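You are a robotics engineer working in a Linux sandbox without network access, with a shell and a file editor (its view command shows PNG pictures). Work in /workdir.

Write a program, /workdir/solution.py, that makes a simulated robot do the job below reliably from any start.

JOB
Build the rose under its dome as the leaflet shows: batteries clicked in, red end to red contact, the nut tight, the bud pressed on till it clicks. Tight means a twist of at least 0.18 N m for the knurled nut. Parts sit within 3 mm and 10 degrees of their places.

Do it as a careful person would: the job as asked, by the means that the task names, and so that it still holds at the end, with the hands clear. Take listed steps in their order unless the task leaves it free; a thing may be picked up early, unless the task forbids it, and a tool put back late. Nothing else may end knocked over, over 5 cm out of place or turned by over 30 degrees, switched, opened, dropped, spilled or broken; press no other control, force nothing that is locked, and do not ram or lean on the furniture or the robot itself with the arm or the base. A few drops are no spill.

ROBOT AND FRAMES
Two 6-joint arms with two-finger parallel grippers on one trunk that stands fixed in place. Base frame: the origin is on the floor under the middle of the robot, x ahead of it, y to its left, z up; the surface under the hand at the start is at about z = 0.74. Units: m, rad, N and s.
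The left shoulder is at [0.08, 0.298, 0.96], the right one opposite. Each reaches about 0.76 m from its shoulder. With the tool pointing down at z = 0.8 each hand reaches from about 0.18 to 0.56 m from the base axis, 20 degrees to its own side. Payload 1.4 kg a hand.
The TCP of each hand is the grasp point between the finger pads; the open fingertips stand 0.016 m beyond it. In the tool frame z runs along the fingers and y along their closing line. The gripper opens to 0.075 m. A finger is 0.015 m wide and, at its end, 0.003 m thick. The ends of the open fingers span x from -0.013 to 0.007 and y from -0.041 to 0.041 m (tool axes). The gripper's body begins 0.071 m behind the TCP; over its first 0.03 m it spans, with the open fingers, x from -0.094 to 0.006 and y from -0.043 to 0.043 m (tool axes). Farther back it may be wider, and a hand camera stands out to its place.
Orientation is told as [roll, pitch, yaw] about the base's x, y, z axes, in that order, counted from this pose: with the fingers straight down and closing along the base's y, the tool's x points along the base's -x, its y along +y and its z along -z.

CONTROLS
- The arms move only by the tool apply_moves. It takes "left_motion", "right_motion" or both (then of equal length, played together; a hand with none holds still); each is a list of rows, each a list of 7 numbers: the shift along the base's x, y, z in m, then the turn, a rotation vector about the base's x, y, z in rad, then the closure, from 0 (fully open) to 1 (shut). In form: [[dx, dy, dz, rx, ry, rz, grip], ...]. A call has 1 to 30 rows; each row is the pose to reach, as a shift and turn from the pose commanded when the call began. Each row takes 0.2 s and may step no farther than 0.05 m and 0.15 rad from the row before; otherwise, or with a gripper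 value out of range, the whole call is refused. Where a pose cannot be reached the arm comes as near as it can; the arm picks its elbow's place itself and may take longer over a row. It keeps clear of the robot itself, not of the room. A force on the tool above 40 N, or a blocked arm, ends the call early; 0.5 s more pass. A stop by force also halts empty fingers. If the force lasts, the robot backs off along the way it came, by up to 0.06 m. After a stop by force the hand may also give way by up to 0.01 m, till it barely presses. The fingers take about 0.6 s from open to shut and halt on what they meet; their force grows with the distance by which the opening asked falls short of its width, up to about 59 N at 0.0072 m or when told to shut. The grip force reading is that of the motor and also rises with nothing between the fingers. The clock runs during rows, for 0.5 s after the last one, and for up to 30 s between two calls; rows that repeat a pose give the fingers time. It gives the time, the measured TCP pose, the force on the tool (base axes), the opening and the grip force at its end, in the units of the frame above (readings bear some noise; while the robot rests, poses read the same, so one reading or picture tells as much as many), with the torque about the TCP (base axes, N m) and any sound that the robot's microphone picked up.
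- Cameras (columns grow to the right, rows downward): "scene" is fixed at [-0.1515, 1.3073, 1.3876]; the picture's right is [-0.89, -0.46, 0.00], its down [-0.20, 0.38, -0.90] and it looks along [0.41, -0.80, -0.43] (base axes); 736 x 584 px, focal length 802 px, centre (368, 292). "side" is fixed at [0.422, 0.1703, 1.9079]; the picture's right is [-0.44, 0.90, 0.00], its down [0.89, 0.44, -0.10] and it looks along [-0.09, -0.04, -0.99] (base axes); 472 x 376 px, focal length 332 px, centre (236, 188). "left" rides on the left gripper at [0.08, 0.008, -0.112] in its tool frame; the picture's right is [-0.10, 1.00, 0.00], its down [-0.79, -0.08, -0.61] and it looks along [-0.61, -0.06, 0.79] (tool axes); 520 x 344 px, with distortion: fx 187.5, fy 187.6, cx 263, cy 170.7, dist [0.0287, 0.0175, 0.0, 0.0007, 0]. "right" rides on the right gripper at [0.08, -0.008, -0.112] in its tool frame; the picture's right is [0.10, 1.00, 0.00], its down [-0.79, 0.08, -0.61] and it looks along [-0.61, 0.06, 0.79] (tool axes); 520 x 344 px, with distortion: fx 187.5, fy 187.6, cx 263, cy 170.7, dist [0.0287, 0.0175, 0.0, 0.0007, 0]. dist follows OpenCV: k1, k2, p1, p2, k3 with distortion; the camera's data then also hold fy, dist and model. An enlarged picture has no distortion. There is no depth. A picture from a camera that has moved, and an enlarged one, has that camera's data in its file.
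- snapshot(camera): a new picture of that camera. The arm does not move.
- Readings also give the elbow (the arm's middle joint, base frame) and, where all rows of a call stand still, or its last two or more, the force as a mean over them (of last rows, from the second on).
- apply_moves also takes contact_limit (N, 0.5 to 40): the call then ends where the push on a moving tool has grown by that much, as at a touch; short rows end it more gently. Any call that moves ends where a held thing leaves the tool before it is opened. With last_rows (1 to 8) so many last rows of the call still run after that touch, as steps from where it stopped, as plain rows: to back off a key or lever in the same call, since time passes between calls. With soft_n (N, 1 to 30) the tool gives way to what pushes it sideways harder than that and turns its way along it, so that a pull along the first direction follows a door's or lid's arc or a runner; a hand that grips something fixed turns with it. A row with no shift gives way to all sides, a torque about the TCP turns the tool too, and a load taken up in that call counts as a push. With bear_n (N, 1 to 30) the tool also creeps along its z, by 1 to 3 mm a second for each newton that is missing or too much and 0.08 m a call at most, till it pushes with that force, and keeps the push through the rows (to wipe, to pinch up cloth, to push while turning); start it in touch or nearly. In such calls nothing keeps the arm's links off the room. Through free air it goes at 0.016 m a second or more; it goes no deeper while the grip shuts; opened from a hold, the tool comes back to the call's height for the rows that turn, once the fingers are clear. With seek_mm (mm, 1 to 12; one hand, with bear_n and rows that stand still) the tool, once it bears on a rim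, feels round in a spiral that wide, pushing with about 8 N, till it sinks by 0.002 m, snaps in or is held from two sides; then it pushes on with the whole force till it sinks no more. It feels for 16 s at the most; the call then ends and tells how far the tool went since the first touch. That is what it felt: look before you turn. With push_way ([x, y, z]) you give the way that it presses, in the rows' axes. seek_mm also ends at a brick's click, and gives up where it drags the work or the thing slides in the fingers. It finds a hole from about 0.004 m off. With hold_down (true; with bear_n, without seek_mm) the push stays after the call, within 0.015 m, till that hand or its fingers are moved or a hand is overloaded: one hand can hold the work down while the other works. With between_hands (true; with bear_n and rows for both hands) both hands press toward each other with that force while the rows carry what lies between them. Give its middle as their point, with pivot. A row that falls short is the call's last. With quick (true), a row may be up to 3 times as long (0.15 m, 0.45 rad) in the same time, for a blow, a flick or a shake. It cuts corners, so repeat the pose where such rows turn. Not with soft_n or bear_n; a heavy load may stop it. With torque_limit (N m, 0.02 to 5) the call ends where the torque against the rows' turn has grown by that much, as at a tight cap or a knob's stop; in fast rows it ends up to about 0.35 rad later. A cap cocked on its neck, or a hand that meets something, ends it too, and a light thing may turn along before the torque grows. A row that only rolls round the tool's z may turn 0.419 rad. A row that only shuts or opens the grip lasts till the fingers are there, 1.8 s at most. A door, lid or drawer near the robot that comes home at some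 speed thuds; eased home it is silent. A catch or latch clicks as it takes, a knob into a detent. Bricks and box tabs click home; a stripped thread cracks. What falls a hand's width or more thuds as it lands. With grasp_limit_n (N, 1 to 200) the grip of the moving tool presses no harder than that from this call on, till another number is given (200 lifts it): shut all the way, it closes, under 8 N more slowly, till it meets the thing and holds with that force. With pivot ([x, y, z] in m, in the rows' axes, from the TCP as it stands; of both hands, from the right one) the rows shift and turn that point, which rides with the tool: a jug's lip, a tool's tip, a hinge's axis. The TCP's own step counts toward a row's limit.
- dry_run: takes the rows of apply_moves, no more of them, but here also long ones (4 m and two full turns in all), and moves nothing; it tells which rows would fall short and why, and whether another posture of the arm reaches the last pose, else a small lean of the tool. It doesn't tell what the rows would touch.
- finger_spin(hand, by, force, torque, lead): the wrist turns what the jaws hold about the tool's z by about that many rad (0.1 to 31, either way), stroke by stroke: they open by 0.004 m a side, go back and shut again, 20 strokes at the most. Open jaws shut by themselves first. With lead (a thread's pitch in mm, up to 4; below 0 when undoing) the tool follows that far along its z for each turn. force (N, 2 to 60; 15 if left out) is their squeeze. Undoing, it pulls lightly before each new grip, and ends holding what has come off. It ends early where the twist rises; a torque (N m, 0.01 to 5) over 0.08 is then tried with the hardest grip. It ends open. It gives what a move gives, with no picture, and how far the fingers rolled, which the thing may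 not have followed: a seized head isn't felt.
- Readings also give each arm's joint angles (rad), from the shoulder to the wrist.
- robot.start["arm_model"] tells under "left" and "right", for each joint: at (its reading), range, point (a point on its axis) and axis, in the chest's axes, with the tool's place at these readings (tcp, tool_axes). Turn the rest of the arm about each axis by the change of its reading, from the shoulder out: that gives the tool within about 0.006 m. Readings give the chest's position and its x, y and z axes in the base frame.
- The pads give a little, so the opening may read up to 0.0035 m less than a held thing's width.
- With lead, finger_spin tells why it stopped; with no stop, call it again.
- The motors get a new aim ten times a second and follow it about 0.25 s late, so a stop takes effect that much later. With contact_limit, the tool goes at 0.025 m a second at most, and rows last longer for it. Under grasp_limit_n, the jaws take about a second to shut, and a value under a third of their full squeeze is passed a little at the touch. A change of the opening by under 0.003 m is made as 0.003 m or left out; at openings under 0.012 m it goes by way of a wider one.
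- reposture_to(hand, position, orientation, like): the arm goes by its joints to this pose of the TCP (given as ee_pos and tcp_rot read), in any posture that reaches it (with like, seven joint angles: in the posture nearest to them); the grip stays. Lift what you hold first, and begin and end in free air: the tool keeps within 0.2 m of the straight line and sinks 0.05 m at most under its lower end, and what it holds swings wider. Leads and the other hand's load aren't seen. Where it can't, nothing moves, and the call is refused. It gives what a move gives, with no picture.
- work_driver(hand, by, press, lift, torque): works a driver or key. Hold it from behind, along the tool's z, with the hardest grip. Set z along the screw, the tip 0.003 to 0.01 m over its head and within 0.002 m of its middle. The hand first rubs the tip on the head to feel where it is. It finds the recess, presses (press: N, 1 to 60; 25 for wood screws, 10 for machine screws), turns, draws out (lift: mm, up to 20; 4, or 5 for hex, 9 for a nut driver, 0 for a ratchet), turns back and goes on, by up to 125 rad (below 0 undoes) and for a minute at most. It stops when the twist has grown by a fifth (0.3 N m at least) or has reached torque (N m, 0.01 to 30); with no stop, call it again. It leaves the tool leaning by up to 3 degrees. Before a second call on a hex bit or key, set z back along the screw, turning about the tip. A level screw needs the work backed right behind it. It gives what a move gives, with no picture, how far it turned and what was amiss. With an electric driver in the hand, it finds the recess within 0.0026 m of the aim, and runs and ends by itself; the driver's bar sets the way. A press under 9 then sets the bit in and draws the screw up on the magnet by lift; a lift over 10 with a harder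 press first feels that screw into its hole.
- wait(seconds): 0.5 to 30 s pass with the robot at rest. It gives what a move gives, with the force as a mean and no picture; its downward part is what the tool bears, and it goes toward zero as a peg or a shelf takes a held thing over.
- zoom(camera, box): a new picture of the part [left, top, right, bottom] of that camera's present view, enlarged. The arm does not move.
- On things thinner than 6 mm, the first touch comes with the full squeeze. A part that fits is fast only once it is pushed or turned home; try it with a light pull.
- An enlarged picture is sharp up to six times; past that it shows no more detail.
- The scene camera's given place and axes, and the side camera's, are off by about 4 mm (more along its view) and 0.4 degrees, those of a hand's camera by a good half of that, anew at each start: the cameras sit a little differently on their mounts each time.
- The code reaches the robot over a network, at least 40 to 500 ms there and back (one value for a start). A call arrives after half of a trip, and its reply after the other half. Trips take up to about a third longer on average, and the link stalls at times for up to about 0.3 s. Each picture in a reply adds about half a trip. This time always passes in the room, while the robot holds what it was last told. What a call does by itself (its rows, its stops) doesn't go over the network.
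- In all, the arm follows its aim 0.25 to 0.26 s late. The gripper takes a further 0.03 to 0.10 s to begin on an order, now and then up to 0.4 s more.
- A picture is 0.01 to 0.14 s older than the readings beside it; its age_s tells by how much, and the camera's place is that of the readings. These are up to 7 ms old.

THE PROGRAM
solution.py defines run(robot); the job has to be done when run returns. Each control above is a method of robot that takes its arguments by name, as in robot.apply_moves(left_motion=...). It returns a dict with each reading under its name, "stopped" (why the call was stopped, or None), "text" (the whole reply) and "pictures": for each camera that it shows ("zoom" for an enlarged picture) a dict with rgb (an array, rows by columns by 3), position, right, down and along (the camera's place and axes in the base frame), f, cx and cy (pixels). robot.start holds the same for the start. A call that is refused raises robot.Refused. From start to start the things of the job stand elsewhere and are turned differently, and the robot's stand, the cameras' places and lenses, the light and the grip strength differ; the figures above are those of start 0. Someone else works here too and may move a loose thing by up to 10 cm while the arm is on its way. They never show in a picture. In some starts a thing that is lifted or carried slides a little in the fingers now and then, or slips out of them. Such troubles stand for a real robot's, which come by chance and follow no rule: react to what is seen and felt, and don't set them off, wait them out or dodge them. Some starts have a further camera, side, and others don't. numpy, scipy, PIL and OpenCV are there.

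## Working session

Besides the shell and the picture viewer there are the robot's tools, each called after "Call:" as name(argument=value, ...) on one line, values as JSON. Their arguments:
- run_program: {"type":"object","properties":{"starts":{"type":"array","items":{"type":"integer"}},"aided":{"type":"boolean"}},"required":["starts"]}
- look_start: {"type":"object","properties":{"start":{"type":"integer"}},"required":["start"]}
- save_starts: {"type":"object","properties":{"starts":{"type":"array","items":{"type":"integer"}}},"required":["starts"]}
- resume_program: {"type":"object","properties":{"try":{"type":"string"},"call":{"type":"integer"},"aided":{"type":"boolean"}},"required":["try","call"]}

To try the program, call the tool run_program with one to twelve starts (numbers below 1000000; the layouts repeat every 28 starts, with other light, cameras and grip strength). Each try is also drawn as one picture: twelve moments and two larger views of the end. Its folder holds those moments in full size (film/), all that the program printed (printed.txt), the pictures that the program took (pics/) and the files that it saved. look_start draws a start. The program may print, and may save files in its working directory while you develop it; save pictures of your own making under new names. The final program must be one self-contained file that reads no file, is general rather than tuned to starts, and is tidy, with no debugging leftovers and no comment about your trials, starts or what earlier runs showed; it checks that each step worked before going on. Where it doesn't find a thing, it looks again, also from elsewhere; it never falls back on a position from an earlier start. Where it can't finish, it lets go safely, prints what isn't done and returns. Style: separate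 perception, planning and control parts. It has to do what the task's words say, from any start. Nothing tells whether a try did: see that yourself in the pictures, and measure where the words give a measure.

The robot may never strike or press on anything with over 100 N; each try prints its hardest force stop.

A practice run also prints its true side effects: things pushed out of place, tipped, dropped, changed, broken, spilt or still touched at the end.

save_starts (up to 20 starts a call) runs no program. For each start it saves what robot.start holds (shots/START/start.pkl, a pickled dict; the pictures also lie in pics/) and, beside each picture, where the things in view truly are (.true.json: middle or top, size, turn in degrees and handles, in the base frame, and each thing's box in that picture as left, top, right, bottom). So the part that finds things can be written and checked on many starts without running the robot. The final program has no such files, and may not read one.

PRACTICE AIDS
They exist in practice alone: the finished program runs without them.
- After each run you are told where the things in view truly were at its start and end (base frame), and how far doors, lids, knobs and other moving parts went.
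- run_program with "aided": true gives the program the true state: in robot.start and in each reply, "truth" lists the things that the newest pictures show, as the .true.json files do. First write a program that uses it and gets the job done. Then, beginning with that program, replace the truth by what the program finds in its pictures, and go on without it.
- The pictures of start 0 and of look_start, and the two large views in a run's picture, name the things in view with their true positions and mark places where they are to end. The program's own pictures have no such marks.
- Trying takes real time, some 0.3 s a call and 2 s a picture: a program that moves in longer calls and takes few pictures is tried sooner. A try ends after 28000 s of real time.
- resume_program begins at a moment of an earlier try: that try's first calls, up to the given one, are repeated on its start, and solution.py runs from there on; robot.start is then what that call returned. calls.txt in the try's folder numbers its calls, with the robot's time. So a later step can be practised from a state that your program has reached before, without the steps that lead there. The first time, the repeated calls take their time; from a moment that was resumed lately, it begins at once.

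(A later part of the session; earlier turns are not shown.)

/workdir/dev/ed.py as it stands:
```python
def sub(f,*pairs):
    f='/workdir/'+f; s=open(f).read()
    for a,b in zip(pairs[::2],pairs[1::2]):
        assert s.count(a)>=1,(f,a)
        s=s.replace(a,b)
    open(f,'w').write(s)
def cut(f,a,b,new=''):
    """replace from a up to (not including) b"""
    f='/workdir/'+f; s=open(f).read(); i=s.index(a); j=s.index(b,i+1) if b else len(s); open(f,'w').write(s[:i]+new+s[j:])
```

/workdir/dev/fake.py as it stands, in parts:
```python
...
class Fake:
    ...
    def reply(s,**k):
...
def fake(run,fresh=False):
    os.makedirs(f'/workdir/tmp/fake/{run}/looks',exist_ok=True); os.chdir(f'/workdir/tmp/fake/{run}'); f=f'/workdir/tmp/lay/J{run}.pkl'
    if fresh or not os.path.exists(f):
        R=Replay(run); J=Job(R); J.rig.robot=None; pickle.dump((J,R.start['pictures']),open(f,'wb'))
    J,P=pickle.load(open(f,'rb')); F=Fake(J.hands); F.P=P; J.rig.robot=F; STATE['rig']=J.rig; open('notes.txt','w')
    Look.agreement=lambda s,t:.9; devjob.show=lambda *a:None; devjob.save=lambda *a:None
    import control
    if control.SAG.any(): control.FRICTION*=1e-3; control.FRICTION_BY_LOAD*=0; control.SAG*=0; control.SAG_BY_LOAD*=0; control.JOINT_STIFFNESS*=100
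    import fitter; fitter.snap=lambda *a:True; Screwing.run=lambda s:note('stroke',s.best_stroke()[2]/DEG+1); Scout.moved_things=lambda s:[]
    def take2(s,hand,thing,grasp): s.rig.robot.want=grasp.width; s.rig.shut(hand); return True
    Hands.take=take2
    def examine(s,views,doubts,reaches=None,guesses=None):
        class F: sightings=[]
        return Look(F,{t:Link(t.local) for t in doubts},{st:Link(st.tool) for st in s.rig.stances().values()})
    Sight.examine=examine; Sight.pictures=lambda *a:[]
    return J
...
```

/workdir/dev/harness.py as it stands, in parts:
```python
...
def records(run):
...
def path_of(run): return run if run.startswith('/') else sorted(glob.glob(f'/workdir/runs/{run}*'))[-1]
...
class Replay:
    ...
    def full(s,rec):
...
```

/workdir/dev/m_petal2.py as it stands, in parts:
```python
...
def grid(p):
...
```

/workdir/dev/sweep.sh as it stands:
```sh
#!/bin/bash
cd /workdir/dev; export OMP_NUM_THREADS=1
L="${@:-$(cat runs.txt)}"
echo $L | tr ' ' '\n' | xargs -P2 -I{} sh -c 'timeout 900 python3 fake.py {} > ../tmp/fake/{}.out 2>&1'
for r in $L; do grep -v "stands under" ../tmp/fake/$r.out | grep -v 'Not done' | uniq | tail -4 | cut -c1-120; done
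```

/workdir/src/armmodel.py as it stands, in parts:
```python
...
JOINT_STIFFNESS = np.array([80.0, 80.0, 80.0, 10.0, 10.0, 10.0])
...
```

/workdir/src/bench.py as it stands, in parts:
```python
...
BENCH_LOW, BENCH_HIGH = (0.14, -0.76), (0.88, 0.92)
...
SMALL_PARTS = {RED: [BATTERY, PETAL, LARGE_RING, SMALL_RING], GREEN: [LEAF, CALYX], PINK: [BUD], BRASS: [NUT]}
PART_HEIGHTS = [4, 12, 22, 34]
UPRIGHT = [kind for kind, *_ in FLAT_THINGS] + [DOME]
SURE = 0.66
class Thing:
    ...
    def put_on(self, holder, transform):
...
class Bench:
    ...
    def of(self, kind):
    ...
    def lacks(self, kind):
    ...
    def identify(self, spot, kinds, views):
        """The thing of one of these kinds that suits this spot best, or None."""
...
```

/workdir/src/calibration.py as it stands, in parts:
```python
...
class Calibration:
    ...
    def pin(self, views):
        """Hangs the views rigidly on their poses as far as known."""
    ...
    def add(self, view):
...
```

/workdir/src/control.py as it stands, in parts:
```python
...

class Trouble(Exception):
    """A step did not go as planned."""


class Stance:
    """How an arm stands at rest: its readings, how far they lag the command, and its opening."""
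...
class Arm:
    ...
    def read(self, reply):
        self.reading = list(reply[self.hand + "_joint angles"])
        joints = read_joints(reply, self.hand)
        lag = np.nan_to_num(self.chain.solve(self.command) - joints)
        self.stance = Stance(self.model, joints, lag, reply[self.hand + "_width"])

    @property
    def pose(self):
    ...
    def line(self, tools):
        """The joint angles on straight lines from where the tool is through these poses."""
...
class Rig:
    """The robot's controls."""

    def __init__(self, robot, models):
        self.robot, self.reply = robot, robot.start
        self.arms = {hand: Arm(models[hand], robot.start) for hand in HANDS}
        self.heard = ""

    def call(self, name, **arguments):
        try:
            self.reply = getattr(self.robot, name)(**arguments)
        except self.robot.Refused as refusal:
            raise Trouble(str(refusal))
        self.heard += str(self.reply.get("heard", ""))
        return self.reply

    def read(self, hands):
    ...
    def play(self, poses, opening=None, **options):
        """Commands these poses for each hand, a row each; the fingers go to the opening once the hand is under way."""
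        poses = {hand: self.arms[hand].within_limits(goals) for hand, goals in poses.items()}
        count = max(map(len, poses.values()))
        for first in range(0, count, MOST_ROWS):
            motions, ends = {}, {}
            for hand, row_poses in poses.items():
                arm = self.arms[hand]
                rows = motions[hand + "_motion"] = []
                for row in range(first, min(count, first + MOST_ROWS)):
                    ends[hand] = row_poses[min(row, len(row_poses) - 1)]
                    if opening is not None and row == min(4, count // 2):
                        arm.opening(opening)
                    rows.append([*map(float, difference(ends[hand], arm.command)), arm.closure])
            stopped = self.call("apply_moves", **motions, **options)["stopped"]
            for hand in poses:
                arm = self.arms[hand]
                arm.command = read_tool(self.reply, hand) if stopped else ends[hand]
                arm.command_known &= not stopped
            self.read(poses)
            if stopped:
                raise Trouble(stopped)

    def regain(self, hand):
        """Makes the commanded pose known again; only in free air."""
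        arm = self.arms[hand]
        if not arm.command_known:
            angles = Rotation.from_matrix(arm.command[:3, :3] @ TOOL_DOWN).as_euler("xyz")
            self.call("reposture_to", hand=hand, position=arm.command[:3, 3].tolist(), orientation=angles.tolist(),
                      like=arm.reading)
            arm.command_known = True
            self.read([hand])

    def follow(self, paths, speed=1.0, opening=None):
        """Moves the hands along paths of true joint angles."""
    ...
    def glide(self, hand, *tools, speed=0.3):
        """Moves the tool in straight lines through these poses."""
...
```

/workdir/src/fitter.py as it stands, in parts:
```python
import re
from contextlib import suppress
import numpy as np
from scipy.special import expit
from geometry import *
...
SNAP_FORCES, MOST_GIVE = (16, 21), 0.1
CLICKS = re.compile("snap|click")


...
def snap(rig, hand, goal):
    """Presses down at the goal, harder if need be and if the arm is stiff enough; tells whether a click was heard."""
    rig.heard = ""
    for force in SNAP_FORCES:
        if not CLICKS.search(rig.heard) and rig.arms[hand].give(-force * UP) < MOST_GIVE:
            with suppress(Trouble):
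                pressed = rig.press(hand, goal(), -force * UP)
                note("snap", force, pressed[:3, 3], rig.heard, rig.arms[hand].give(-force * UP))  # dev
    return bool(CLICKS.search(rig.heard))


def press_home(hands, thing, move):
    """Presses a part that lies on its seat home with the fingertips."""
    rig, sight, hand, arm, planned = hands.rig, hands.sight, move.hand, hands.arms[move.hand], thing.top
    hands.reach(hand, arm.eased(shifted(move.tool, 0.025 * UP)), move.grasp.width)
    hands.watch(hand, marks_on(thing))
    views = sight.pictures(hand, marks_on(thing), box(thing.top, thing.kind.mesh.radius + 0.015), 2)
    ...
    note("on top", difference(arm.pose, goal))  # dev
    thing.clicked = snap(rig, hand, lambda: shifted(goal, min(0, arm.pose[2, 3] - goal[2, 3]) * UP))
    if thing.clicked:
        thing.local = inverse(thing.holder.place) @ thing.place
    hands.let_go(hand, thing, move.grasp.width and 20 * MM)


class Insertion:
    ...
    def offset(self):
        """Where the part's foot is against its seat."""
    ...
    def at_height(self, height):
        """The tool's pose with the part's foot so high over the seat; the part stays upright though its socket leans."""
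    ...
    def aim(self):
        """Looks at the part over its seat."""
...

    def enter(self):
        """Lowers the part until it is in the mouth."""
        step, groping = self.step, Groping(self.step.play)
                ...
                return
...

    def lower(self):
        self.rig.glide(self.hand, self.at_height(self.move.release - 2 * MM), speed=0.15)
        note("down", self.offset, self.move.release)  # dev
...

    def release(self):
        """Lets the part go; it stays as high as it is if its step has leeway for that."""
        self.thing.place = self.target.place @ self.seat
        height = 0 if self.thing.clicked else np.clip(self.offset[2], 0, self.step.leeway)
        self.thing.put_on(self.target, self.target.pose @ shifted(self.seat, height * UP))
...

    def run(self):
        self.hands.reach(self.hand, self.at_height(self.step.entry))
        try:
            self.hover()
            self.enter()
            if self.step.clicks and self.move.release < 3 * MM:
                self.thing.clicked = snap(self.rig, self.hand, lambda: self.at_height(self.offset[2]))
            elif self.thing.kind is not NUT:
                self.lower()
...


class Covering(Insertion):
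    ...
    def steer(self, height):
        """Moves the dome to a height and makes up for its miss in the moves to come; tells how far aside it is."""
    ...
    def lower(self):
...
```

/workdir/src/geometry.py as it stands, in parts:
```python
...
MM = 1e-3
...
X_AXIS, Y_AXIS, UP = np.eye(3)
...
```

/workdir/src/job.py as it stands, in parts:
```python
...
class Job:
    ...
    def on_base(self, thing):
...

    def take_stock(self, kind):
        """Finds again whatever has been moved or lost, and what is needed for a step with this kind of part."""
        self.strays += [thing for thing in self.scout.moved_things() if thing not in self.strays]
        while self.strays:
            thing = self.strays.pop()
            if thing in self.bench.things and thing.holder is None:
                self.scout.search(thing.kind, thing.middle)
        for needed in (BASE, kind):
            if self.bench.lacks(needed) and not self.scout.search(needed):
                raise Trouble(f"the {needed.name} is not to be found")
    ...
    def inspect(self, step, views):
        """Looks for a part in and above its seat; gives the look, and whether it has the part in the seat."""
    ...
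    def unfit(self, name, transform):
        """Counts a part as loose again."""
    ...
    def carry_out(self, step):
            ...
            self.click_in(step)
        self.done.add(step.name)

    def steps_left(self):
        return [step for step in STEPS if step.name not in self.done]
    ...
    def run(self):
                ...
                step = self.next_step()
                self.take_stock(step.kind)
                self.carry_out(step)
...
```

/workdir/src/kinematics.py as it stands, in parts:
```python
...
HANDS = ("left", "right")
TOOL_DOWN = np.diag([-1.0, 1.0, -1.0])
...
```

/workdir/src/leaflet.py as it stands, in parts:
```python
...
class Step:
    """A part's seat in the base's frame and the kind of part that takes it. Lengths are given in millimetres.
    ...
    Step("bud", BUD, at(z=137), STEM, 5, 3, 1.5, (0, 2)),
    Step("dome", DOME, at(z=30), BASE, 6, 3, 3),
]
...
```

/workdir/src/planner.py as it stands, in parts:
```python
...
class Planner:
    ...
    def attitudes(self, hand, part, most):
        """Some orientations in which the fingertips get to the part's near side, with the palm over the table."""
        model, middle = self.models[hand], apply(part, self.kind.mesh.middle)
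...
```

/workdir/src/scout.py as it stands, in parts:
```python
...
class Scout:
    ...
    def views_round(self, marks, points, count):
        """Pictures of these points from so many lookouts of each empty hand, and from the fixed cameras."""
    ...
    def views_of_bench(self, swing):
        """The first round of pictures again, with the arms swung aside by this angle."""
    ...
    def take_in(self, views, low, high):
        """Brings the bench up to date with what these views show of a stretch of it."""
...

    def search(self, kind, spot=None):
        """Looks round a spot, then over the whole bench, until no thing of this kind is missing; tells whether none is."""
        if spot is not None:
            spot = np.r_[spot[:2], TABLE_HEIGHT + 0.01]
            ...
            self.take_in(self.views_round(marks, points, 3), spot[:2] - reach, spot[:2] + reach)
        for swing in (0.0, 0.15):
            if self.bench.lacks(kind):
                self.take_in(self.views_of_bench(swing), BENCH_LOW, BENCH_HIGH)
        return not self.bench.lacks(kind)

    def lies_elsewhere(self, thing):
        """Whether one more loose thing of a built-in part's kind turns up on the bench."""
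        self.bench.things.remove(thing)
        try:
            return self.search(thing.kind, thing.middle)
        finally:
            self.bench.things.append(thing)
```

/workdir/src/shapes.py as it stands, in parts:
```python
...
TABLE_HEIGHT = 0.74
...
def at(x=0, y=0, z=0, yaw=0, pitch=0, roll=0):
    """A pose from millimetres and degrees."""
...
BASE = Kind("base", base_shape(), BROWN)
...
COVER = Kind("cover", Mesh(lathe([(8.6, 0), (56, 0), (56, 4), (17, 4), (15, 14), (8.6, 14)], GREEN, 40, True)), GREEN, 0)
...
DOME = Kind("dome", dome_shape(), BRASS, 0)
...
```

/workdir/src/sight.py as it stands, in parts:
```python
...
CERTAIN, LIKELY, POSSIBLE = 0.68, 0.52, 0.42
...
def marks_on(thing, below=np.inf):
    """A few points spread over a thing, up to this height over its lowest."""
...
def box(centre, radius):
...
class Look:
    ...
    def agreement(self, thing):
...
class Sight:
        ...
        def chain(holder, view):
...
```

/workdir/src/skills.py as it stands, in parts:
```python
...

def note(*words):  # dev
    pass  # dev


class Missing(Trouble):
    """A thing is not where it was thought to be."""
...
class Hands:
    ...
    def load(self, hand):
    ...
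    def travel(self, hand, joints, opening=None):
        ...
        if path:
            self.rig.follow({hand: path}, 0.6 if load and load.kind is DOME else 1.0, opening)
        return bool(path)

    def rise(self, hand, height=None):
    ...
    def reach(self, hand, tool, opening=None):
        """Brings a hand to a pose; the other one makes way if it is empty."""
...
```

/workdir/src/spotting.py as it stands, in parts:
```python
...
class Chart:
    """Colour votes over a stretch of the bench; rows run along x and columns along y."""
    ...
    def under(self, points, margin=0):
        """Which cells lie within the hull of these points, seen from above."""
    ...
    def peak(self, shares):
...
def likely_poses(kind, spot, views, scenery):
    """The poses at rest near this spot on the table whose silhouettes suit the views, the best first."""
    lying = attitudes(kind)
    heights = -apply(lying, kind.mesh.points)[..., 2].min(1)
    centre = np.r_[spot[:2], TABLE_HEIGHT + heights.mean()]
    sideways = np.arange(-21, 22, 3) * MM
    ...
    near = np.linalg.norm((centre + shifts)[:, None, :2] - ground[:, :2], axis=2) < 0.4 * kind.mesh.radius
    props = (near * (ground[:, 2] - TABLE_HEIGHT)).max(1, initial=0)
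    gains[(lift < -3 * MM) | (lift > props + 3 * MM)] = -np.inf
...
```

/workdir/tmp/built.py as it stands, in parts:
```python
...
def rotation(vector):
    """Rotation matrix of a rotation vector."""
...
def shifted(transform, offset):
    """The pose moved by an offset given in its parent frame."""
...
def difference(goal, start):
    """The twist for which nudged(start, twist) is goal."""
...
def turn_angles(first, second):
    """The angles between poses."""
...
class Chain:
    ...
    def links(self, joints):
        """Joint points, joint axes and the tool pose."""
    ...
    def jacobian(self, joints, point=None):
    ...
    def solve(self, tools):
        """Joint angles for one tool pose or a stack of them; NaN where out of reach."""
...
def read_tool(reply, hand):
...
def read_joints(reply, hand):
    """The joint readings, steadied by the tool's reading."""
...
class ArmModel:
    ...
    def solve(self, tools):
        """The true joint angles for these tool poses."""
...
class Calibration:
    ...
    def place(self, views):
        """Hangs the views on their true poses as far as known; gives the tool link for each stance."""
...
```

```bash
cd /workdir/dev; export OMP_NUM_THREADS=1; cat > t.py <<'E'
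from devjob import *
import matplotlib; matplotlib.use('Agg'); import matplotlib.pyplot as plt
from scipy.spatial.transform import Rotation
fig,ax=plt.subplots(4,1,figsize=(14,10))
for i,run in enumerate(('031_start29','031_start30')):
  log=records(path_of(run)); J=pickle.load(open(sorted(glob.glob(path_of(run)+'/ck*'))[0],'rb'))
  for k,h in enumerate(HANDS):
    cmd=None; rows=[]; arm=J.rig.arms[h]
    for n,name,kw,r in log:
        if name=='reposture_to' and kw['hand']==h and 'refused' not in r:
            cmd=pose(kw['position'],Rotation.from_euler('xyz',kw['orientation']).as_matrix()@np.linalg.inv(TOOL_DOWN))
        if name=='apply_moves' and h+'_motion' in kw and cmd is not None and 'refused' not in r:
            d=np.array(kw[h+'_motion'][-1]); cmd=pose(cmd[:3,3]+d[:3],rotation(d[3:6])@cmd[:3,:3])
            if r['stopped']: cmd=read_tool(r,h)
            else: j=read_joints(r,h); rows.append(np.r_[n,(arm.chain.solve(cmd)-j)*1e3])
    rows=np.array(rows); a=ax[2*i+k]
    for c in (2,3,4): a.plot(rows[:,0],rows[:,c],'.',ms=4,label='j%d'%c)
    a.set_ylim(-50,50); a.grid(); a.set_title(run+h); a.legend(loc='upper left')
plt.tight_layout(); plt.savefig('../tmp/a.png',dpi=80)
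E
timeout 280 python3 t.py 2>&1 | tail
```

```text
Traceback (most recent call last):
  File "/workdir/dev/t.py", line 2, in <module>
    import matplotlib; matplotlib.use('Agg'); import matplotlib.pyplot as plt
    ^^^^^^^^^^^^^^^^^
ModuleNotFoundError: No module named 'matplotlib'
```

```bash
cd /workdir/dev; export OMP_NUM_THREADS=1; cat > lagplot.py <<'E'
from devjob import *
from scipy.spatial.transform import Rotation
ims=[]
for i,run in enumerate(sys.argv[1:]):
  log=records(path_of(run)); J=pickle.load(open(sorted(glob.glob(path_of(run)+'/ck*'))[0],'rb'))
  for k,h in enumerate(HANDS):
    cmd=None; rows=[]; arm=J.rig.arms[h]
    for n,name,kw,r in log:
        if name=='reposture_to' and kw['hand']==h and 'refused' not in r:
            cmd=pose(kw['position'],Rotation.from_euler('xyz',kw['orientation']).as_matrix()@np.linalg.inv(TOOL_DOWN))
        if name=='apply_moves' and h+'_motion' in kw and cmd is not None and 'refused' not in r:
            d=np.array(kw[h+'_motion'][-1]); cmd=pose(cmd[:3,3]+d[:3],rotation(d[3:6])@cmd[:3,:3])
            if r['stopped']: cmd=read_tool(r,h)
            else: j=read_joints(r,h); rows.append(np.r_[n,(arm.chain.solve(cmd)-j)*1e3])
    im=np.full((200,1300,3),255,np.uint8)
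    for y in range(-40,41,10): cv2.line(im,(0,100-2*y),(1300,100-2*y),(220,220,220) if y else (0,0,0))
    for x in range(0,1300,100): cv2.putText(im,str(x),(x,195),0,.4,(0,0,0))
    for r in rows:
        for c,col in ((2,(255,0,0)),(3,(0,0,255)),(4,(0,160,0))):
            if np.isfinite(r[c]): cv2.circle(im,(int(r[0]),int(100-2*np.clip(r[c],-49,49))),2,col,-1)
    cv2.putText(im,run+h+' j2 blue j3 red j4 green',(5,12),0,.45,(0,0,0)); ims.append(im)
cv2.imwrite('../tmp/a.png',np.vstack(ims))
E
timeout 280 python3 lagplot.py 031_start29 031_start30 2>&1 | tail
```

```text
(no output)
```

View /workdir/tmp/a.png

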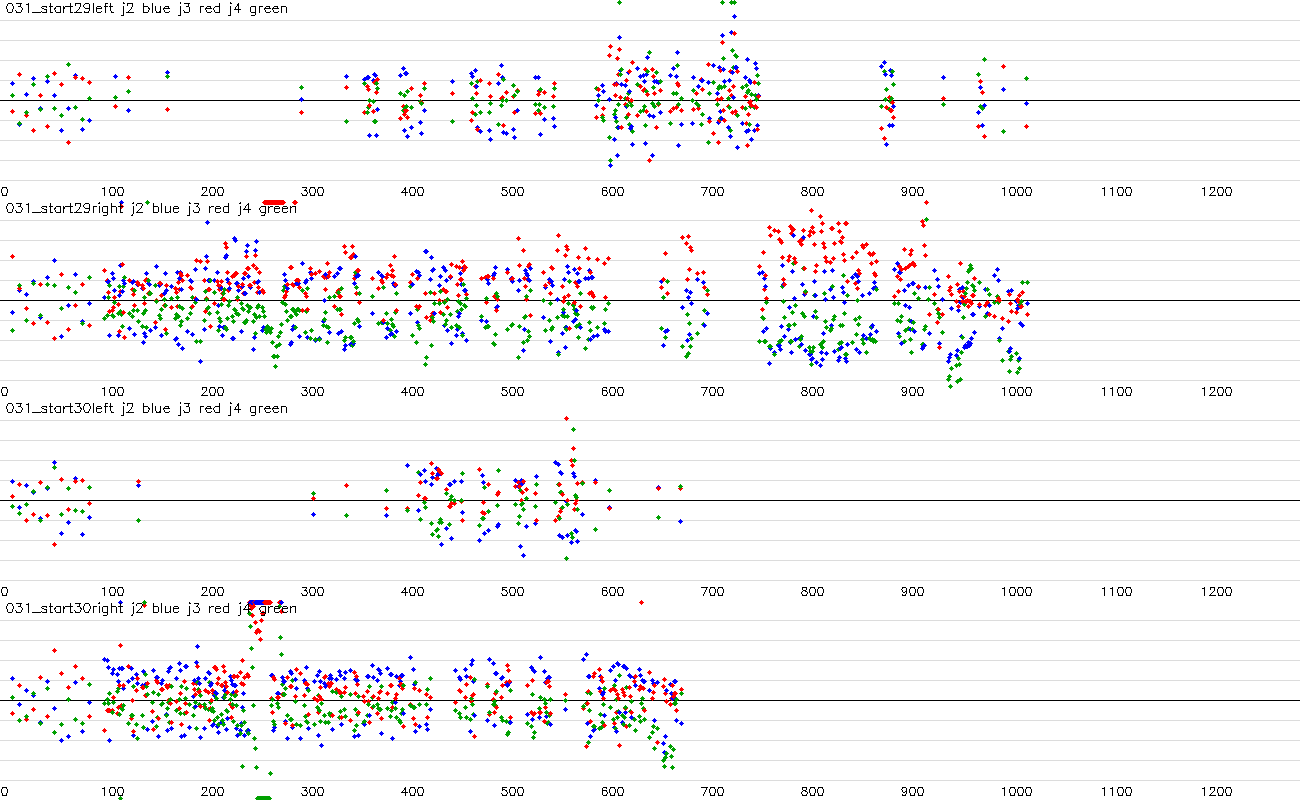

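```bash
cd /workdir/dev; export OMP_NUM_THREADS=1; cat > drift.py <<'E'
from devjob import *
from scipy.spatial.transform import Rotation
for i,run in enumerate(sys.argv[1:]):
  log=records(path_of(run)); J=pickle.load(open(sorted(glob.glob(path_of(run)+'/ck*'))[0],'rb'))
  for k,h in enumerate(HANDS):
    cmd=None; rows=[]; arm=J.rig.arms[h]
    for n,name,kw,r in log:
        if name=='reposture_to' and kw['hand']==h and 'refused' not in r:
            cmd=pose(kw['position'],Rotation.from_euler('xyz',kw['orientation']).as_matrix()@np.linalg.inv(TOOL_DOWN))
        if name=='apply_moves' and h+'_motion' in kw and cmd is not None and 'refused' not in r:
            d=np.array(kw[h+'_motion'][-1]); cmd=pose(cmd[:3,3]+d[:3],rotation(d[3:6])@cmd[:3,:3])
            if r['stopped']: cmd=read_tool(r,h)
            else:
                j=read_joints(r,h); Jm=arm.chain.jacobian(j); lag=arm.chain.solve(cmd)-j
                tau=-Jm.T@np.r_[r[h+'_force'],r[h+'_torque']]
                rows.append(np.r_[n,Jm@(lag-tau/JOINT_STIFFNESS)*1e3])
    rows=np.array(rows)
    for part in np.array_split(rows,max(2,len(rows)//30)): print(run,h,int(part[0,0]),np.round(np.nanmedian(part[:,1:],0),1))
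E
timeout 280 python3 drift.py 031_start29 031_start30 2>&1 | tail -50; cat ../src/screwing.py
```

```text
031_start29 left 12 [ 0.3 -1.4 -1.6 -7.  -2.8 -2.8]
031_start29 left 411 [ 0.2 -1.7 -1.1 -6.1  1.4 -1.4]
031_start29 left 609 [ -0.7  -3.5   4.9 -11.9 -12.6  -1.7]
031_start29 left 670 [-4.7  0.6 -1.4 12.1  2.2 -6.3]
031_start29 left 736 [ 0.6 -1.1  0.8 -3.8  0.5 -1.6]
031_start29 right 12 [-3.9  0.3 -1.8  2.2 11.6  3.6]
031_start29 right 143 [ 1.3  0.5 -0.1 -0.9 -8.6 -3.9]
031_start29 right 204 [-10.6  -1.2  -4.4  -9.3  41.7  -0.2]
031_start29 right 245 [-12.9   0.1  -3.9  -1.3  49.4  -5.4]
031_start29 right 281 [  2.5  -1.9   1.2  -5.1 -13.   -1.9]
031_start29 right 334 [  5.3   1.    0.8   0.7 -20.7   1.9]
031_start29 right 410 [-0.7  0.3 -2.8  5.7 -2.3 -0.7]
031_start29 right 466 [-2.1  0.4 -0.7 -1.7  8.5  4. ]
031_start29 right 562 [-8.5  2.6 -4.5  6.5 32.8  0.5]
031_start29 right 686 [-1.7  1.7 -0.6 10.1 -8.1  2.5]
031_start29 right 794 [ 14.4   0.3   7.3   8.2 -77.8   1.8]
031_start29 right 841 [  1.1   0.7   2.6   3.1 -24.9   2.9]
031_start29 right 908 [  3.9   2.1   7.    8.6 -36.8   2.4]
031_start29 right 964 [  6.5   1.3   6.4   1.  -34.1  -2.6]
031_start30 left 12 [-1.7 -2.4 -0.2 -8.6 11.5 -2.5]
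031_start30 left 482 [ 0.8  2.2 -0.8 10.9 -5.3  0. ]
031_start30 right 12 [-6.   0.5 -4.7 -2.  27.6  2.5]
031_start30 right 144 [ 2.9 -0.2  0.3  2.2 -7.8 -2.9]
031_start30 right 204 [  6.5  -0.9   2.2  -1.8 -36.7  -2. ]
031_start30 right 247 [  5.5  -0.2  -0.5   4.1 -18.3 -11.5]
031_start30 right 282 [-5.1 -1.4 -1.  -6.6 15.7 -2.3]
031_start30 right 344 [-0.2  0.6 -1.5 -1.7  4.3 -1.4]
031_start30 right 414 [ 0.6  2.1 -0.7  3.1  2.4 -1.6]
031_start30 right 534 [ 2.1  0.7  0.  -1.2 -9.   4. ]
031_start30 right 622 [ 0.7  3.8 -1.1  7.1 -0.   1.4]
import numpy as np
from geometry import *
from kinematics import *
from armmodel import *
from shapes import *
from control import *
from collision import *
from grasps import *
from planner import *
from sight import *
from skills import *

# ----------------------------------------------------------------------------
# Turning the nut down its post.
# ----------------------------------------------------------------------------
SWEEP_STEP = 5
NUT_OPENING, NUT_SEAT, NUT_TRAVEL, NUT_PITCH = np.array([43, 44.6, 4.4, 1.5]) * MM
HOLDING_PUSH, AMPLE_TWIST = 19, 0.38


def spun(tool, centre, angles):
    """A tool pose turned clockwise about an upright axis by each of these angles."""
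    return np.array([pose(centre) @ turn(UP, -angle) @ pose(-centre) @ tool for angle in angles])


class Screwing:
    def __init__(self, hands, nut, base):
        self.hands, self.rig, self.sight, self.nut, self.base = hands, hands.rig, hands.sight, nut, base
        self.friction = 0.0

    def open_ways(self, hand, tools):
        """Which of these poses the hand can take with the fingers open."""
        model = self.rig.arms[hand].model
        obstacles = Obstacles.of([thing.shape for thing in self.hands.bench.things if thing is not self.nut])
        joints = model.solve(tools)
        free = (model.slack(joints) > 0.08) & (model.slack(model.solve(backed(tools, 0.03))) > 0.02)
        if free.any():
            balls = arm_balls(model, joints[free], NUT_OPENING, fine=False)
            free[free] = (obstacles.room(balls, 5 * MM) > 0.5 * MM) & (table_room(balls) > 5 * MM)
        return free

    def best_stroke(self):
        """The hand, the grasp at the start of a stroke and the stroke's angle."""
        strokes, angles = [], np.arange(0, 360, SWEEP_STEP) * DEG
        upright = pose(self.nut.pose[:3, 3])
        for hand in HANDS:
            for grasp in across_axis(NUT, 31, [(7.5, 5)], range(-60, 61, 10)):
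                tools = spun(upright @ grasp.pose, self.nut.middle, angles)
                free = np.tile(self.open_ways(hand, tools), 2)
                lengths = [np.argmin(np.r_[free[first:], False]) - 1 for first in range(len(angles))]
                strokes.append((hand, inverse(upright) @ tools[np.argmax(lengths)], max(lengths) * SWEEP_STEP * DEG))
        return max(strokes, key=lambda stroke: stroke[2] - 0.5 * stroke[1][2, 2])

    def look(self, hand):
        views = self.sight.pictures(hand, marks_on(self.nut), box(self.base.middle, 0.08))
        look = self.sight.examine(views, {self.base: STANDING, self.nut: spread([0.25 * MM, 0.25 * MM, 2 * MM], [DEG, DEG, 1e-4])})
        note("nut", look, self.nut, self.base, look.links[self.nut].pose[:3, 3])  # dev
        if look.agreement(self.nut) < 0.4:
            raise Trouble("the nut is not seen on its post")
        return look.adopt()

    def twist(self, arm):
        """The torque with which the nut resists being turned clockwise, less what the joints' friction adds."""
        lever = arm.pose[:3, 3] - self.nut.middle
        return self.rig.reply[arm.hand + "_torque"][2] + np.cross(lever, self.rig.reply[arm.hand + "_force"])[2] - self.friction

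    def idle(self, arm, start, stroke):
        """Learns what twist is read while the open fingers go round the nut."""
        twists = []
        for angle in np.array([1, 2, 3]) / 3 * min(stroke, 36 * DEG):
            self.swing(arm, start, [angle], 0)
            twists.append(self.twist(arm))
        note("idle", *["%.2f" % twist for twist in twists])  # dev
        self.friction = max(np.mean(twists), 0.04)
        self.swing(arm, start, np.linspace(angle, 0, 9), 0)

    def swing(self, arm, start, angles, push):
        """Takes the tool through these turns from the start, pushing down with this force."""
        path = arm.paced(arm.model.solve(spun(start, self.nut.middle, angles)), 1.0)
        self.rig.play({arm.hand: arm.commands(path, -push * UP)})

    def tighten(self, arm, stroke):
        """Turns in small steps while the push keeps the base from spinning; gives the angle and the greatest twist."""
        start, done, twists = arm.pose, 0.0, [0.0]
        self.rig.play({arm.hand: arm.commands([arm.joints] * 4, np.linspace(0.25, 1, 4)[:, None] * -HOLDING_PUSH * UP)})
        while done < stroke and max(twists) < AMPLE_TWIST:
            step = min((15 if done > 30 * DEG and max(twists) < 0.1 else 5) * DEG, stroke - done + 1e-6)
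            tools = spun(start, self.nut.middle, done + step * np.array([0.5, 1, 1]))
            self.rig.play({arm.hand: arm.commands(arm.model.solve(tools), -HOLDING_PUSH * UP)})
            done += step
            twists.append(self.twist(arm))
            slide = difference(arm.pose, tools[-1])[:3]
            note("turned %.0f twist %.2f" % (done / DEG, twists[-1]), slide, arm.width)  # dev
            if np.linalg.norm(slide) > 6 * MM or sum(twist > 0.15 for twist in twists) > 9:
                break
        self.rig.play({arm.hand: arm.commands([arm.joints] * 3, np.array([[0.6], [0.3], [0]]) * -HOLDING_PUSH * UP)})
        return done, max(twists)

    def run(self):
        """Runs the nut down stroke by stroke, until it has withstood enough twist in more than one grip."""
        hand, grasp, stroke = self.best_stroke()
        note("stroke", hand, stroke / DEG, np.arccos(-grasp[2, 2]) / DEG + 1)  # dev
        if stroke < 15 * DEG:
            raise Trouble("no hand can turn the nut")
        arm, twists, free = self.rig.arms[hand], [], NUT_TRAVEL
        self.hands.reach(hand, backed(pose(self.nut.pose[:3, 3]) @ grasp, 0.03), NUT_OPENING)
        for _ in range(int(12 * np.pi / stroke) + 5):
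            goal = self.look(hand).correction(arm) @ pose(self.nut.pose[:3, 3]) @ grasp
            self.rig.glide(hand, goal)
            if not self.friction:
                self.idle(arm, goal, stroke)
            self.rig.trim(hand, goal, FINGERTIP * UP, 1.5 * MM)
            self.rig.shut(hand)
            done = min(stroke, (min(free, self.nut.local[2, 3] - NUT_SEAT) - 0.6 * MM) / NUT_PITCH * 2 * np.pi)
            if done > stroke / 2:
                free -= done * NUT_PITCH / (2 * np.pi)
                self.swing(arm, arm.pose, np.linspace(0, done, 40)[1:], 4)
                note("swung %.0f twist %.2f" % (done / DEG, self.twist(arm)))  # dev
            else:
                done, twist = self.tighten(arm, stroke)
                twists.append(twist)
            self.rig.open_to(hand, NUT_OPENING)
            if sum(twist > 0.27 for twist in twists) >= 2 or sum(twist > 0.2 for twist in twists) >= 4:
                return self.hands.let_go(hand, self.nut, NUT_OPENING)
            self.swing(arm, goal, np.linspace(done, 0, 40), 0)
        raise Trouble("the nut does not get tight")
```

```bash
cd /workdir/runs; for f in */calls.txt; do d=$(dirname $f); [ -f $d/notes.txt ] && grep -H -B3 "held thing left" $d/notes.txt | cut -c1-150; done | sed 's/notes.txt//' | tail -70; grep -l "held thing left" */printed.txt | tr '\n' ' '; head -5 031_start31/calls.txt
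```

```text
028_start19/-[212] refit bud 0.16
028_start19/-[212] [ 0.2813 -0.235 ] [('nut', 0.8), ('nut', 0.7)]
028_start19/-[212] found nut 0.80 [ 280.5 -233.9 745. ] 2.0
028_start19/:[253] TROUBLE stopped in row 12 (right hand): the held thing left the tool; the commanded pose is now the measured one
028_start20/-[196] before press bud 0.90 d[-0.0 0.2 -0.5 1deg] le/sc
028_start20/-[198] on top [-0.1 1.6 0.6 0deg]
028_start20/-[200] snap 16 [471.7 77.9 919.9] snap 62.7
028_start20/:[201] TROUBLE stopped in row 4 (left hand): the held thing left the tool; the commanded pose is now the measured one
028_start21/-[198] refit stem 0.16
028_start21/-[198] refit battery 0.8
028_start21/-[198] refit bud 0.17
028_start21/:[257] TROUBLE stopped in row 9 (right hand): the held thing left the tool; the commanded pose is now the measured one
028_start22/-[161] before press bud 0.89 d[-0.0 0.2 -0.1 0deg] ri/sc
028_start22/-[163] on top [1.2 -0.5 0.6 0deg]
028_start22/-[165] snap 16 [ 419.2 -213.1 922.8] snap 40.5
028_start22/:[166] TROUBLE stopped in row 3 (right hand): the held thing left the tool; the commanded pose is now the measured one
031_start29/-[644] at grasp [-0. -2.7 0.8] elbow 0.79
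031_start29/-[646] at grasp [-0.2 1.2 -0.7] elbow 0.81
031_start29/-[647] shut 0.5 48.2
031_start29/:[648] TROUBLE stopped in row 4 (left hand): the held thing left the tool; the commanded pose is now the measured one
031_start31/-[159] shut 30.0 49.9
031_start31/-[162] hold cover 0.87 d[-0.8 -0.4 0.3 0deg] ri/si
031_start31/-[162] seat 0.1 30.7 0.0
031_start31/:[163] TROUBLE stopped in row 17 (right hand): the held thing left the tool; the commanded pose is now the measured one
028_start19/printed.txt 028_start20/printed.txt 028_start21/printed.txt 028_start22/printed.txt 031_start29/printed.txt 031_start31/printed.txt 1 2.6 s apply_moves
2 3.4 s reposture_to
3 3.4 s snapshot
4 3.5 s zoom
5 3.7 s zoom
```

```bash
cd /workdir/dev && python3 - <<'E'
from ed import *
sub('src/control.py',
'import numpy as np\nfrom scipy.spatial.transform','import re\nfrom contextlib import suppress\nimport numpy as np\nfrom scipy.spatial.transform',
'''        lag = np.nan_to_num(self.chain.solve(self.command) - joints)
        self.stance = Stance(self.model, joints, lag, reply[self.hand + "_width"])
''','''        lag = self.chain.solve(self.command) - joints
        self.command_known &= abs(lag).max() < 0.07
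        self.stance = Stance(self.model, joints, np.nan_to_num(lag), reply[self.hand + "_width"])
''',
'''            for hand in poses:
                arm = self.arms[hand]
                arm.command = read_tool(self.reply, hand) if stopped else ends[hand]
                arm.command_known &= not stopped
            self.read(poses)
            if stopped:
                raise Trouble(stopped)
''','''            if stopped:
                for hand, arm in self.arms.items():
                    arm.command, arm.command_known = read_tool(self.reply, hand), False
                self.read(HANDS)
                raise Trouble(stopped)
            for hand in poses:
                self.arms[hand].command = ends[hand]
            self.read(poses)
''',
'''            self.call("reposture_to", hand=hand, position=arm.command[:3, 3].tolist(), orientation=angles.tolist(),
                      like=arm.reading)
            arm.command_known = True
            self.read([hand])
''','''            before = arm.pose  # dev
            with suppress(Trouble):
                self.call("reposture_to", hand=hand, position=arm.command[:3, 3].tolist(), orientation=angles.tolist(),
                          like=arm.reading)
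                arm.command_known = True
            self.read([hand])
            note("regain", hand, difference(arm.pose, before), arm.command_known)  # dev
''',
'''        self.heard = ""

    def call(''','''        self.clicked = False

    def call(''',
'''        self.heard += str(self.reply.get("heard", ""))
''','''        self.clicked |= bool(re.search("snap|click", str(self.reply.get("heard"))))
''',
'''class Trouble(Exception):''','''def note(*words):  # dev
    pass  # dev


class Trouble(Exception):''',
'''    """The robot's controls."""''','''    """The robot's controls; clicked tells whether a click has been heard since it was last cleared."""''')
sub('src/skills.py','''def note(*words):  # dev
    pass  # dev


''','',
'''            self.rig.follow({hand: path}, 0.6 if load and load.kind is DOME else 1.0, opening)
''','''            self.rig.follow({hand: path}, 0.6 if load and load.kind is DOME else 1.0, opening)
            self.rig.regain(hand)
''')
sub('src/fitter.py','import re\n','','CLICKS = re.compile("snap|click")\n','',
'''    """Presses down at the goal, harder if need be and if the arm is stiff enough; tells whether a click was heard."""
    rig.heard = ""
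''','''    """Presses down at the goal until a click is heard, harder if need be and if the arm is stiff enough."""
''','not CLICKS.search(rig.heard) and','not rig.clicked and','    return bool(CLICKS.search(rig.heard))\n','','rig.heard','rig.clicked',
'''    thing.clicked = snap(rig, hand, lambda: shifted(goal, min(0, arm.pose[2, 3] - goal[2, 3]) * UP))
''','''    snap(rig, hand, lambda: shifted(goal, min(0, arm.pose[2, 3] - goal[2, 3]) * UP))
    thing.clicked = rig.clicked
''',
'''                self.thing.clicked = snap(self.rig, self.hand, lambda: self.at_height(self.offset[2]))
''','''                snap(self.rig, self.hand, lambda: self.at_height(self.offset[2]))
''',
'''        self.thing.place = self.target.place @ self.seat
''','''        self.thing.place, self.thing.clicked = self.target.place @ self.seat, self.step.clicks and self.rig.clicked
''',
'''        self.hands.reach(self.hand, self.at_height(self.step.entry))
        try:
''','''        self.hands.reach(self.hand, self.at_height(self.step.entry))
        self.rig.clicked = False
        try:
''')
cut('src/fitter.py','''    def enter(self):
        """Lets the dome down''','''    def lower(self):
        pass''','''    def let_down(self, within):
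        """Lets the dome down in short stages; tells whether it is then seen to hang so near the middle of its groove."""
        height, last = 15 * MM, 2 * MM
        for _ in range(10):
            aside = self.steer(height)
            if height < self.step.mouth and self.offset[2] > height + 2.8 * MM:
                return False
            if height == last and aside < within:
                self.aim()
                note("hangs", self.offset)  # dev
                if np.linalg.norm(self.offset[:2]) < within + 0.2 * MM and self.offset[2] < self.step.inside:
                    return True
            elif aside < 2.4 * MM:
                height = max(last, height - 5.5 * MM)
        return False

    def enter(self):
        aside = self.aside
        for within in np.linspace(1.2, 2, 5) * MM:
            self.aside = aside.copy()
            if self.let_down(within):
                return
            self.rig.glide(self.hand, self.at_height(15 * MM), speed=0.15)
            self.aim()
        raise Trouble("the dome does not go into its groove")

''')
sub('src/leaflet.py','Step("dome", DOME, at(z=30), BASE, 6, 3, 3)','Step("dome", DOME, at(z=30), BASE, 6, 4, 3)')

# search on the base
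sub('src/spotting.py','''    """The poses at rest near this spot on the table whose silhouettes suit the views, the best first."""''',
'''    """The poses at rest on a level top near this spot whose silhouettes suit the views, the best first."""''',
'centre = np.r_[spot[:2], TABLE_HEIGHT + heights.mean()]','centre = spot + heights.mean() * UP','(ground[:, 2] - TABLE_HEIGHT)','(ground[:, 2] - spot[2])')
sub('src/bench.py','''PART_HEIGHTS = [4, 12, 22, 34]
''','''PART_HEIGHTS, BASE_LEVELS = [4, 12, 22, 34], [12, 32, 115]
''')
open('/workdir/src/bench.py','a').write('''
    def find_on_base(self, kind, chart):
        """Looks for a small part that has fallen into the base, onto it or into the flower."""
        built, found = [thing for thing in self.things if thing.holder in self.things], []
        for level in BASE_LEVELS:
            shares = cv2.GaussianBlur(chart.shares([kind.colour], [level + height for height in PART_HEIGHTS[:3]]), (0, 0), 1)
            shares *= chart.under(self.of(BASE)[0].points)
            for thing in built:
                if thing.kind.colour == kind.colour and abs(thing.middle[2] - TABLE_HEIGHT - level * MM) < 0.03:
                    shares[chart.under(thing.points)] *= 0.6
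            for _ in range(3):
                spot, share = chart.peak(shares)
                shares[chart.under(spot[None], 20 * MM)] = 0
                found += filter(None, [share > 0.3 and self.identify(spot + level * MM * UP, [kind], chart.views)])
        found = [thing for thing in found if all(np.linalg.norm(thing.middle - other.middle) > 6 * MM for other in self.of(kind))]
        self.things += sorted(found, key=lambda thing: thing.agreement)[-1:]
''')
sub('src/scout.py','''    def search(self, kind, spot=None):
        """Looks round a spot, then over the whole bench, until no thing of this kind is missing; tells whether none is."""
''','''    def views_of_base(self):
        base = self.bench.of(BASE)[0]
        return self.views_round(marks_on(base) + 0.02 * UP, np.vstack([box(base.middle, 0.09), base.middle + 0.14 * UP]), 3)

    def search_base(self, kind):
        if self.bench.lacks(kind) and self.bench.of(BASE) and kind in sum(SMALL_PARTS.values(), []):
            middle, views = self.bench.of(BASE)[0].middle[:2], self.views_of_base()
            self.cameras.calibration.pin(views)
            self.bench.find_on_base(kind, Chart(views, middle - 0.09, middle + 0.09))
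            for thing in self.bench.of(kind):  # dev
                note("on base?", thing.kind.name, "%.2f" % thing.agreement, thing.middle)  # dev

    def search(self, kind, spot=None):
        """Looks round a spot, on the base and over the whole bench until no thing of this kind is missing; tells whether none is."""
''','''        for swing in (0.0, 0.15):
            if self.bench.lacks(kind):
                self.take_in(self.views_of_bench(swing), BENCH_LOW, BENCH_HIGH)
''','''        for swing in (0.0, 0.15):
            self.search_base(kind)
            if self.bench.lacks(kind):
                self.take_in(self.views_of_bench(swing), BENCH_LOW, BENCH_HIGH)
''')
sub('src/job.py','''    def take_stock(self, kind):
        """Finds again whatever has been moved or lost, and what is needed for a step with this kind of part."""
''','''    def fell_home(self, step, thing):
        """Whether a part that was lost over the base is seen in or just off its seat; it is then booked as it lies."""
        base = self.bench.of(BASE)[0]
        seats, lost = step.seat @ thing.kind.turns, thing.pose
        thing.place = seats[turn_angles(base.pose @ seats, lost).argmin()]
        thing.put_on(self.bench.of(step.target)[0], base.pose @ thing.place)
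        self.fitted[step.name] = thing
        look, seated = self.inspect(step, self.scout.views_of_base())
        if not seated:
            self.unfit(step.name, thing.holder.pose @ look.links[thing].pose if look.agreement(thing) > LIKELY else lost)
        return look.agreement(thing) > LIKELY

    def take_stock(self, step):
        """Finds again whatever has been moved or lost, and what is needed for a step."""
''','''            if thing in self.bench.things and thing.holder is None:
                self.scout.search(thing.kind, thing.middle)
        for needed in (BASE, kind):
''','''            if thing in self.bench.things and thing.holder is None and not (
                    thing.kind is step.kind and step.name not in self.fitted and self.on_base(thing) and self.fell_home(step, thing)):
                self.scout.search(thing.kind, thing.middle)
        for needed in (BASE, step.kind):
''','self.take_stock(step.kind)','self.take_stock(step)',
'''        self.done.add(step.name)
''','''        self.done.add(step.name)
        self.rig.clicked = False
''')
E
grep -n "heard" ../src/*.py fake.py; grep -n "def call\|rig.call\|robot\." ../src/cameras.py
```

```text
../src/bench.py:26:    A part that is built in has a place: where it belongs in the base's frame, and may have been heard to click.
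../src/control.py:140:    """The robot's controls; clicked tells whether a click has been heard since it was last cleared."""
../src/control.py:152:        self.clicked |= bool(re.search("snap|click", str(self.reply.get("heard"))))
../src/fitter.py:34:    """Presses down at the goal until a click is heard, harder if need be and if the arm is stiff enough."""
18:        self.lenses = {name: View(name, picture, rig.stances()) for name, picture in rig.robot.start["pictures"].items()}
31:            picture = self.rig.call("snapshot", camera=camera)["pictures"][camera]
33:            picture = self.rig.call("zoom", camera=camera, box=[float(edge) for edge in box])["pictures"]["zoom"]
```

```bash
cd /workdir/dev && python3 - <<'E'
from ed import *
sub('src/scout.py',' and kind in sum(SMALL_PARTS.values(), []):',' and kind is not DOME:',
'''        """Whether one more loose thing of a built-in part's kind turns up on the bench."""
        self.bench.things.remove(thing)
        try:
            return self.search(thing.kind, thing.middle)
        finally:
            self.bench.things.append(thing)
''','''        """Whether one more loose thing of a built-in part's kind turns up, and not in that part's place."""
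        self.bench.things.remove(thing)
        try:
            self.search(thing.kind, thing.middle)
        finally:
            self.bench.things = [other for other in self.bench.things
                                 if other.kind is not thing.kind or np.linalg.norm(other.middle - thing.middle) > 4 * MM] + [thing]
        return len(self.bench.of(thing.kind)) > thing.kind.count
''')
sub('src/bench.py','''            shares = cv2.GaussianBlur(chart.shares([kind.colour], [level + height for height in PART_HEIGHTS[:3]]), (0, 0), 1)
            shares *= chart.under''','''            shares = chart.shares([kind.colour], [level + height for height in PART_HEIGHTS[:3]])
            shares = cv2.GaussianBlur(shares, (0, 0), 6 if kind is COVER else 1) * chart.under''','"""Looks for a small part that','"""Looks for a part that')
E
cat fake.py | head -70
```

```text
"""dev: a kinematic stand-in for the robot, to find slips of the pen"""
from devjob import *
import devjob
class Fake:
    class Refused(Exception): pass
    def __init__(s,H):
        s.H=H; s.n=0; s.t=0.; s.cmd={h:a.command.copy() for h,a in H.arms.items()}; s.w={h:a.width for h,a in H.arms.items()}; s.pics=0; s.start=None
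    def reply(s,**k):
        s.n+=1; r={'t':s.t,'text':'','stopped':None,**k}
        for h in HANDS:
            T=s.cmd[h]; q=CHAINS[h].solve(T); assert np.isfinite(q).all(),'unreachable'
            r.update({h+'_ee_pos':T[:3,3].tolist(),h+'_tcp_rot':Rotation.from_matrix(T[:3,:3]@TOOL_DOWN).as_euler('xyz').tolist(),h+'_joint angles':np.insert(q,2,0).tolist(),h+'_width':s.w[h],h+'_grip_force':0,h+'_force':[0,0,0],h+'_torque':[0,0,0]})
        return r
    def apply_moves(s,**kw):
        for h in HANDS:
            rows=kw.get(h+'_motion')
            if rows:
                R=np.array(rows); assert len(R)<=30 and np.isfinite(R).all(); P=np.array([nudged(s.cmd[h],r[:6]) for r in np.vstack([np.zeros(7),R])])
                k=3 if kw.get('quick') else 1
                assert np.linalg.norm(np.diff(P[:,:3,3],axis=0),axis=1).max()<=.05*k,'step'
                if turn_angles(P[1:],P[:-1]).max()>.15*k: print('turn',turn_angles(P[1:],P[:-1]).max())
                s.cmd[h]=P[-1]; s.w[h]=(1-R[-1,6])*.075 if R[-1,6]<1 else (s.w[h] if s.H.load(h) else getattr(s,'want',0)); n=len(R)
        s.t+=.2*n+.7; return s.reply()
    def reposture_to(s,**kw): return s.reply()
    def picture(s,camera):
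        s.pics+=1; s.t+=.4; return {**s.P[camera],'rgb':np.full_like(s.P[camera]['rgb'],120)}
    def snapshot(s,camera): return s.reply(pictures={camera:s.picture(camera)})
    def zoom(s,camera,box): return s.reply(pictures={'zoom':s.picture(camera)})
def fake(run,fresh=False):
    os.makedirs(f'/workdir/tmp/fake/{run}/looks',exist_ok=True); os.chdir(f'/workdir/tmp/fake/{run}'); f=f'/workdir/tmp/lay/J{run}.pkl'
    if fresh or not os.path.exists(f):
        R=Replay(run); J=Job(R); J.rig.robot=None; pickle.dump((J,R.start['pictures']),open(f,'wb'))
    J,P=pickle.load(open(f,'rb')); F=Fake(J.hands); F.P=P; J.rig.robot=F; STATE['rig']=J.rig; open('notes.txt','w')
    Look.agreement=lambda s,t:.9; devjob.show=lambda *a:None; devjob.save=lambda *a:None
    import control
    if control.SAG.any(): control.FRICTION*=1e-3; control.FRICTION_BY_LOAD*=0; control.SAG*=0; control.SAG_BY_LOAD*=0; control.JOINT_STIFFNESS*=100
    import fitter; fitter.snap=lambda *a:True; Screwing.run=lambda s:note('stroke',s.best_stroke()[2]/DEG+1); Scout.moved_things=lambda s:[]
    def take2(s,hand,thing,grasp): s.rig.robot.want=grasp.width; s.rig.shut(hand); return True
    Hands.take=take2
    def examine(s,views,doubts,reaches=None,guesses=None):
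        class F: sightings=[]
        return Look(F,{t:Link(t.local) for t in doubts},{st:Link(st.tool) for st in s.rig.stances().values()})
    Sight.examine=examine; Sight.pictures=lambda *a:[]
    return J
if __name__=='__main__':
    for run in sys.argv[1:]:
        t=time.time(); J=fake(run); job.TRIES=2; J.run(); print(run,'%.0fs'%(time.time()-t),'robot %.0fs'%J.rig.robot.t); J.rig.robot=None; pickle.dump(J,open('stuck.pkl','wb'))
```

```bash
cd /workdir/dev && sed -i "s/fitter.snap=lambda \*a:True/fitter.snap=lambda rig,*a:setattr(rig,'clicked',True)/" fake.py && timeout 500 ./sweep.sh 011_start0 011_start1; cat > summary.sh <<'E'
#!/bin/bash
# per run: troubles and counts
for d in /workdir/runs/$1_*; do echo "$(basename $d): $(grep -c lowered $d/notes.txt) lowerings, $(grep -c 'at grasp' $d/notes.txt) approaches, $(grep -c 'before handover' $d/notes.txt) handovers, $(grep -c ' stage ' $d/notes.txt) stagings, $(grep -c ' moved ' $d/notes.txt) moved, dome $(grep -A1 ' raw ' $d/notes.txt | grep 'CHECK dome' | tail -1 | sed 's/.*\] \[/[/')"; grep TROUBLE $d/notes.txt | cut -c1-90 | uniq -f1 -c | sed 's/ *//' | tr '\n' '|'; echo; done
E
chmod +x summary.sh; ./summary.sh 031
```

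```text
  File "/workdir/src/control.py", line 152, in call
    self.clicked |= bool(re.search("snap|click", str(self.reply.get("heard"))))
    ^^^^^^^^^^^^
AttributeError: 'Rig' object has no attribute 'clicked'
  File "/workdir/src/control.py", line 152, in call
    self.clicked |= bool(re.search("snap|click", str(self.reply.get("heard"))))
    ^^^^^^^^^^^^
AttributeError: 'Rig' object has no attribute 'clicked'
031_start28: 2 lowerings, 2 approaches, 0 handovers, 0 stagings, 0 moved, dome 
7 [169] TROUBLE it does not click|
031_start29: 25 lowerings, 45 approaches, 7 handovers, 4 stagings, 0 moved, dome [-0.7 2. 0.6] 0 ri/le/si
1 [648] TROUBLE stopped in row 4 (left hand): the held thing left the tool; the commanded po|1 [650] TROUBLE the petal is not where it was|1 [991] TROUBLE it is not in its seat|
031_start30: 16 lowerings, 30 approaches, 4 handovers, 1 stagings, 0 moved, dome [1.2 0.8 0.4] 0 ri/sc/le

031_start31: 2 lowerings, 3 approaches, 0 handovers, 0 stagings, 0 moved, dome 
1 [163] TROUBLE stopped in row 17 (right hand): the held thing left the tool; the commanded |1 [165] TROUBLE the cover is not where it was|5 [528] TROUBLE the cover is not to be found|
```

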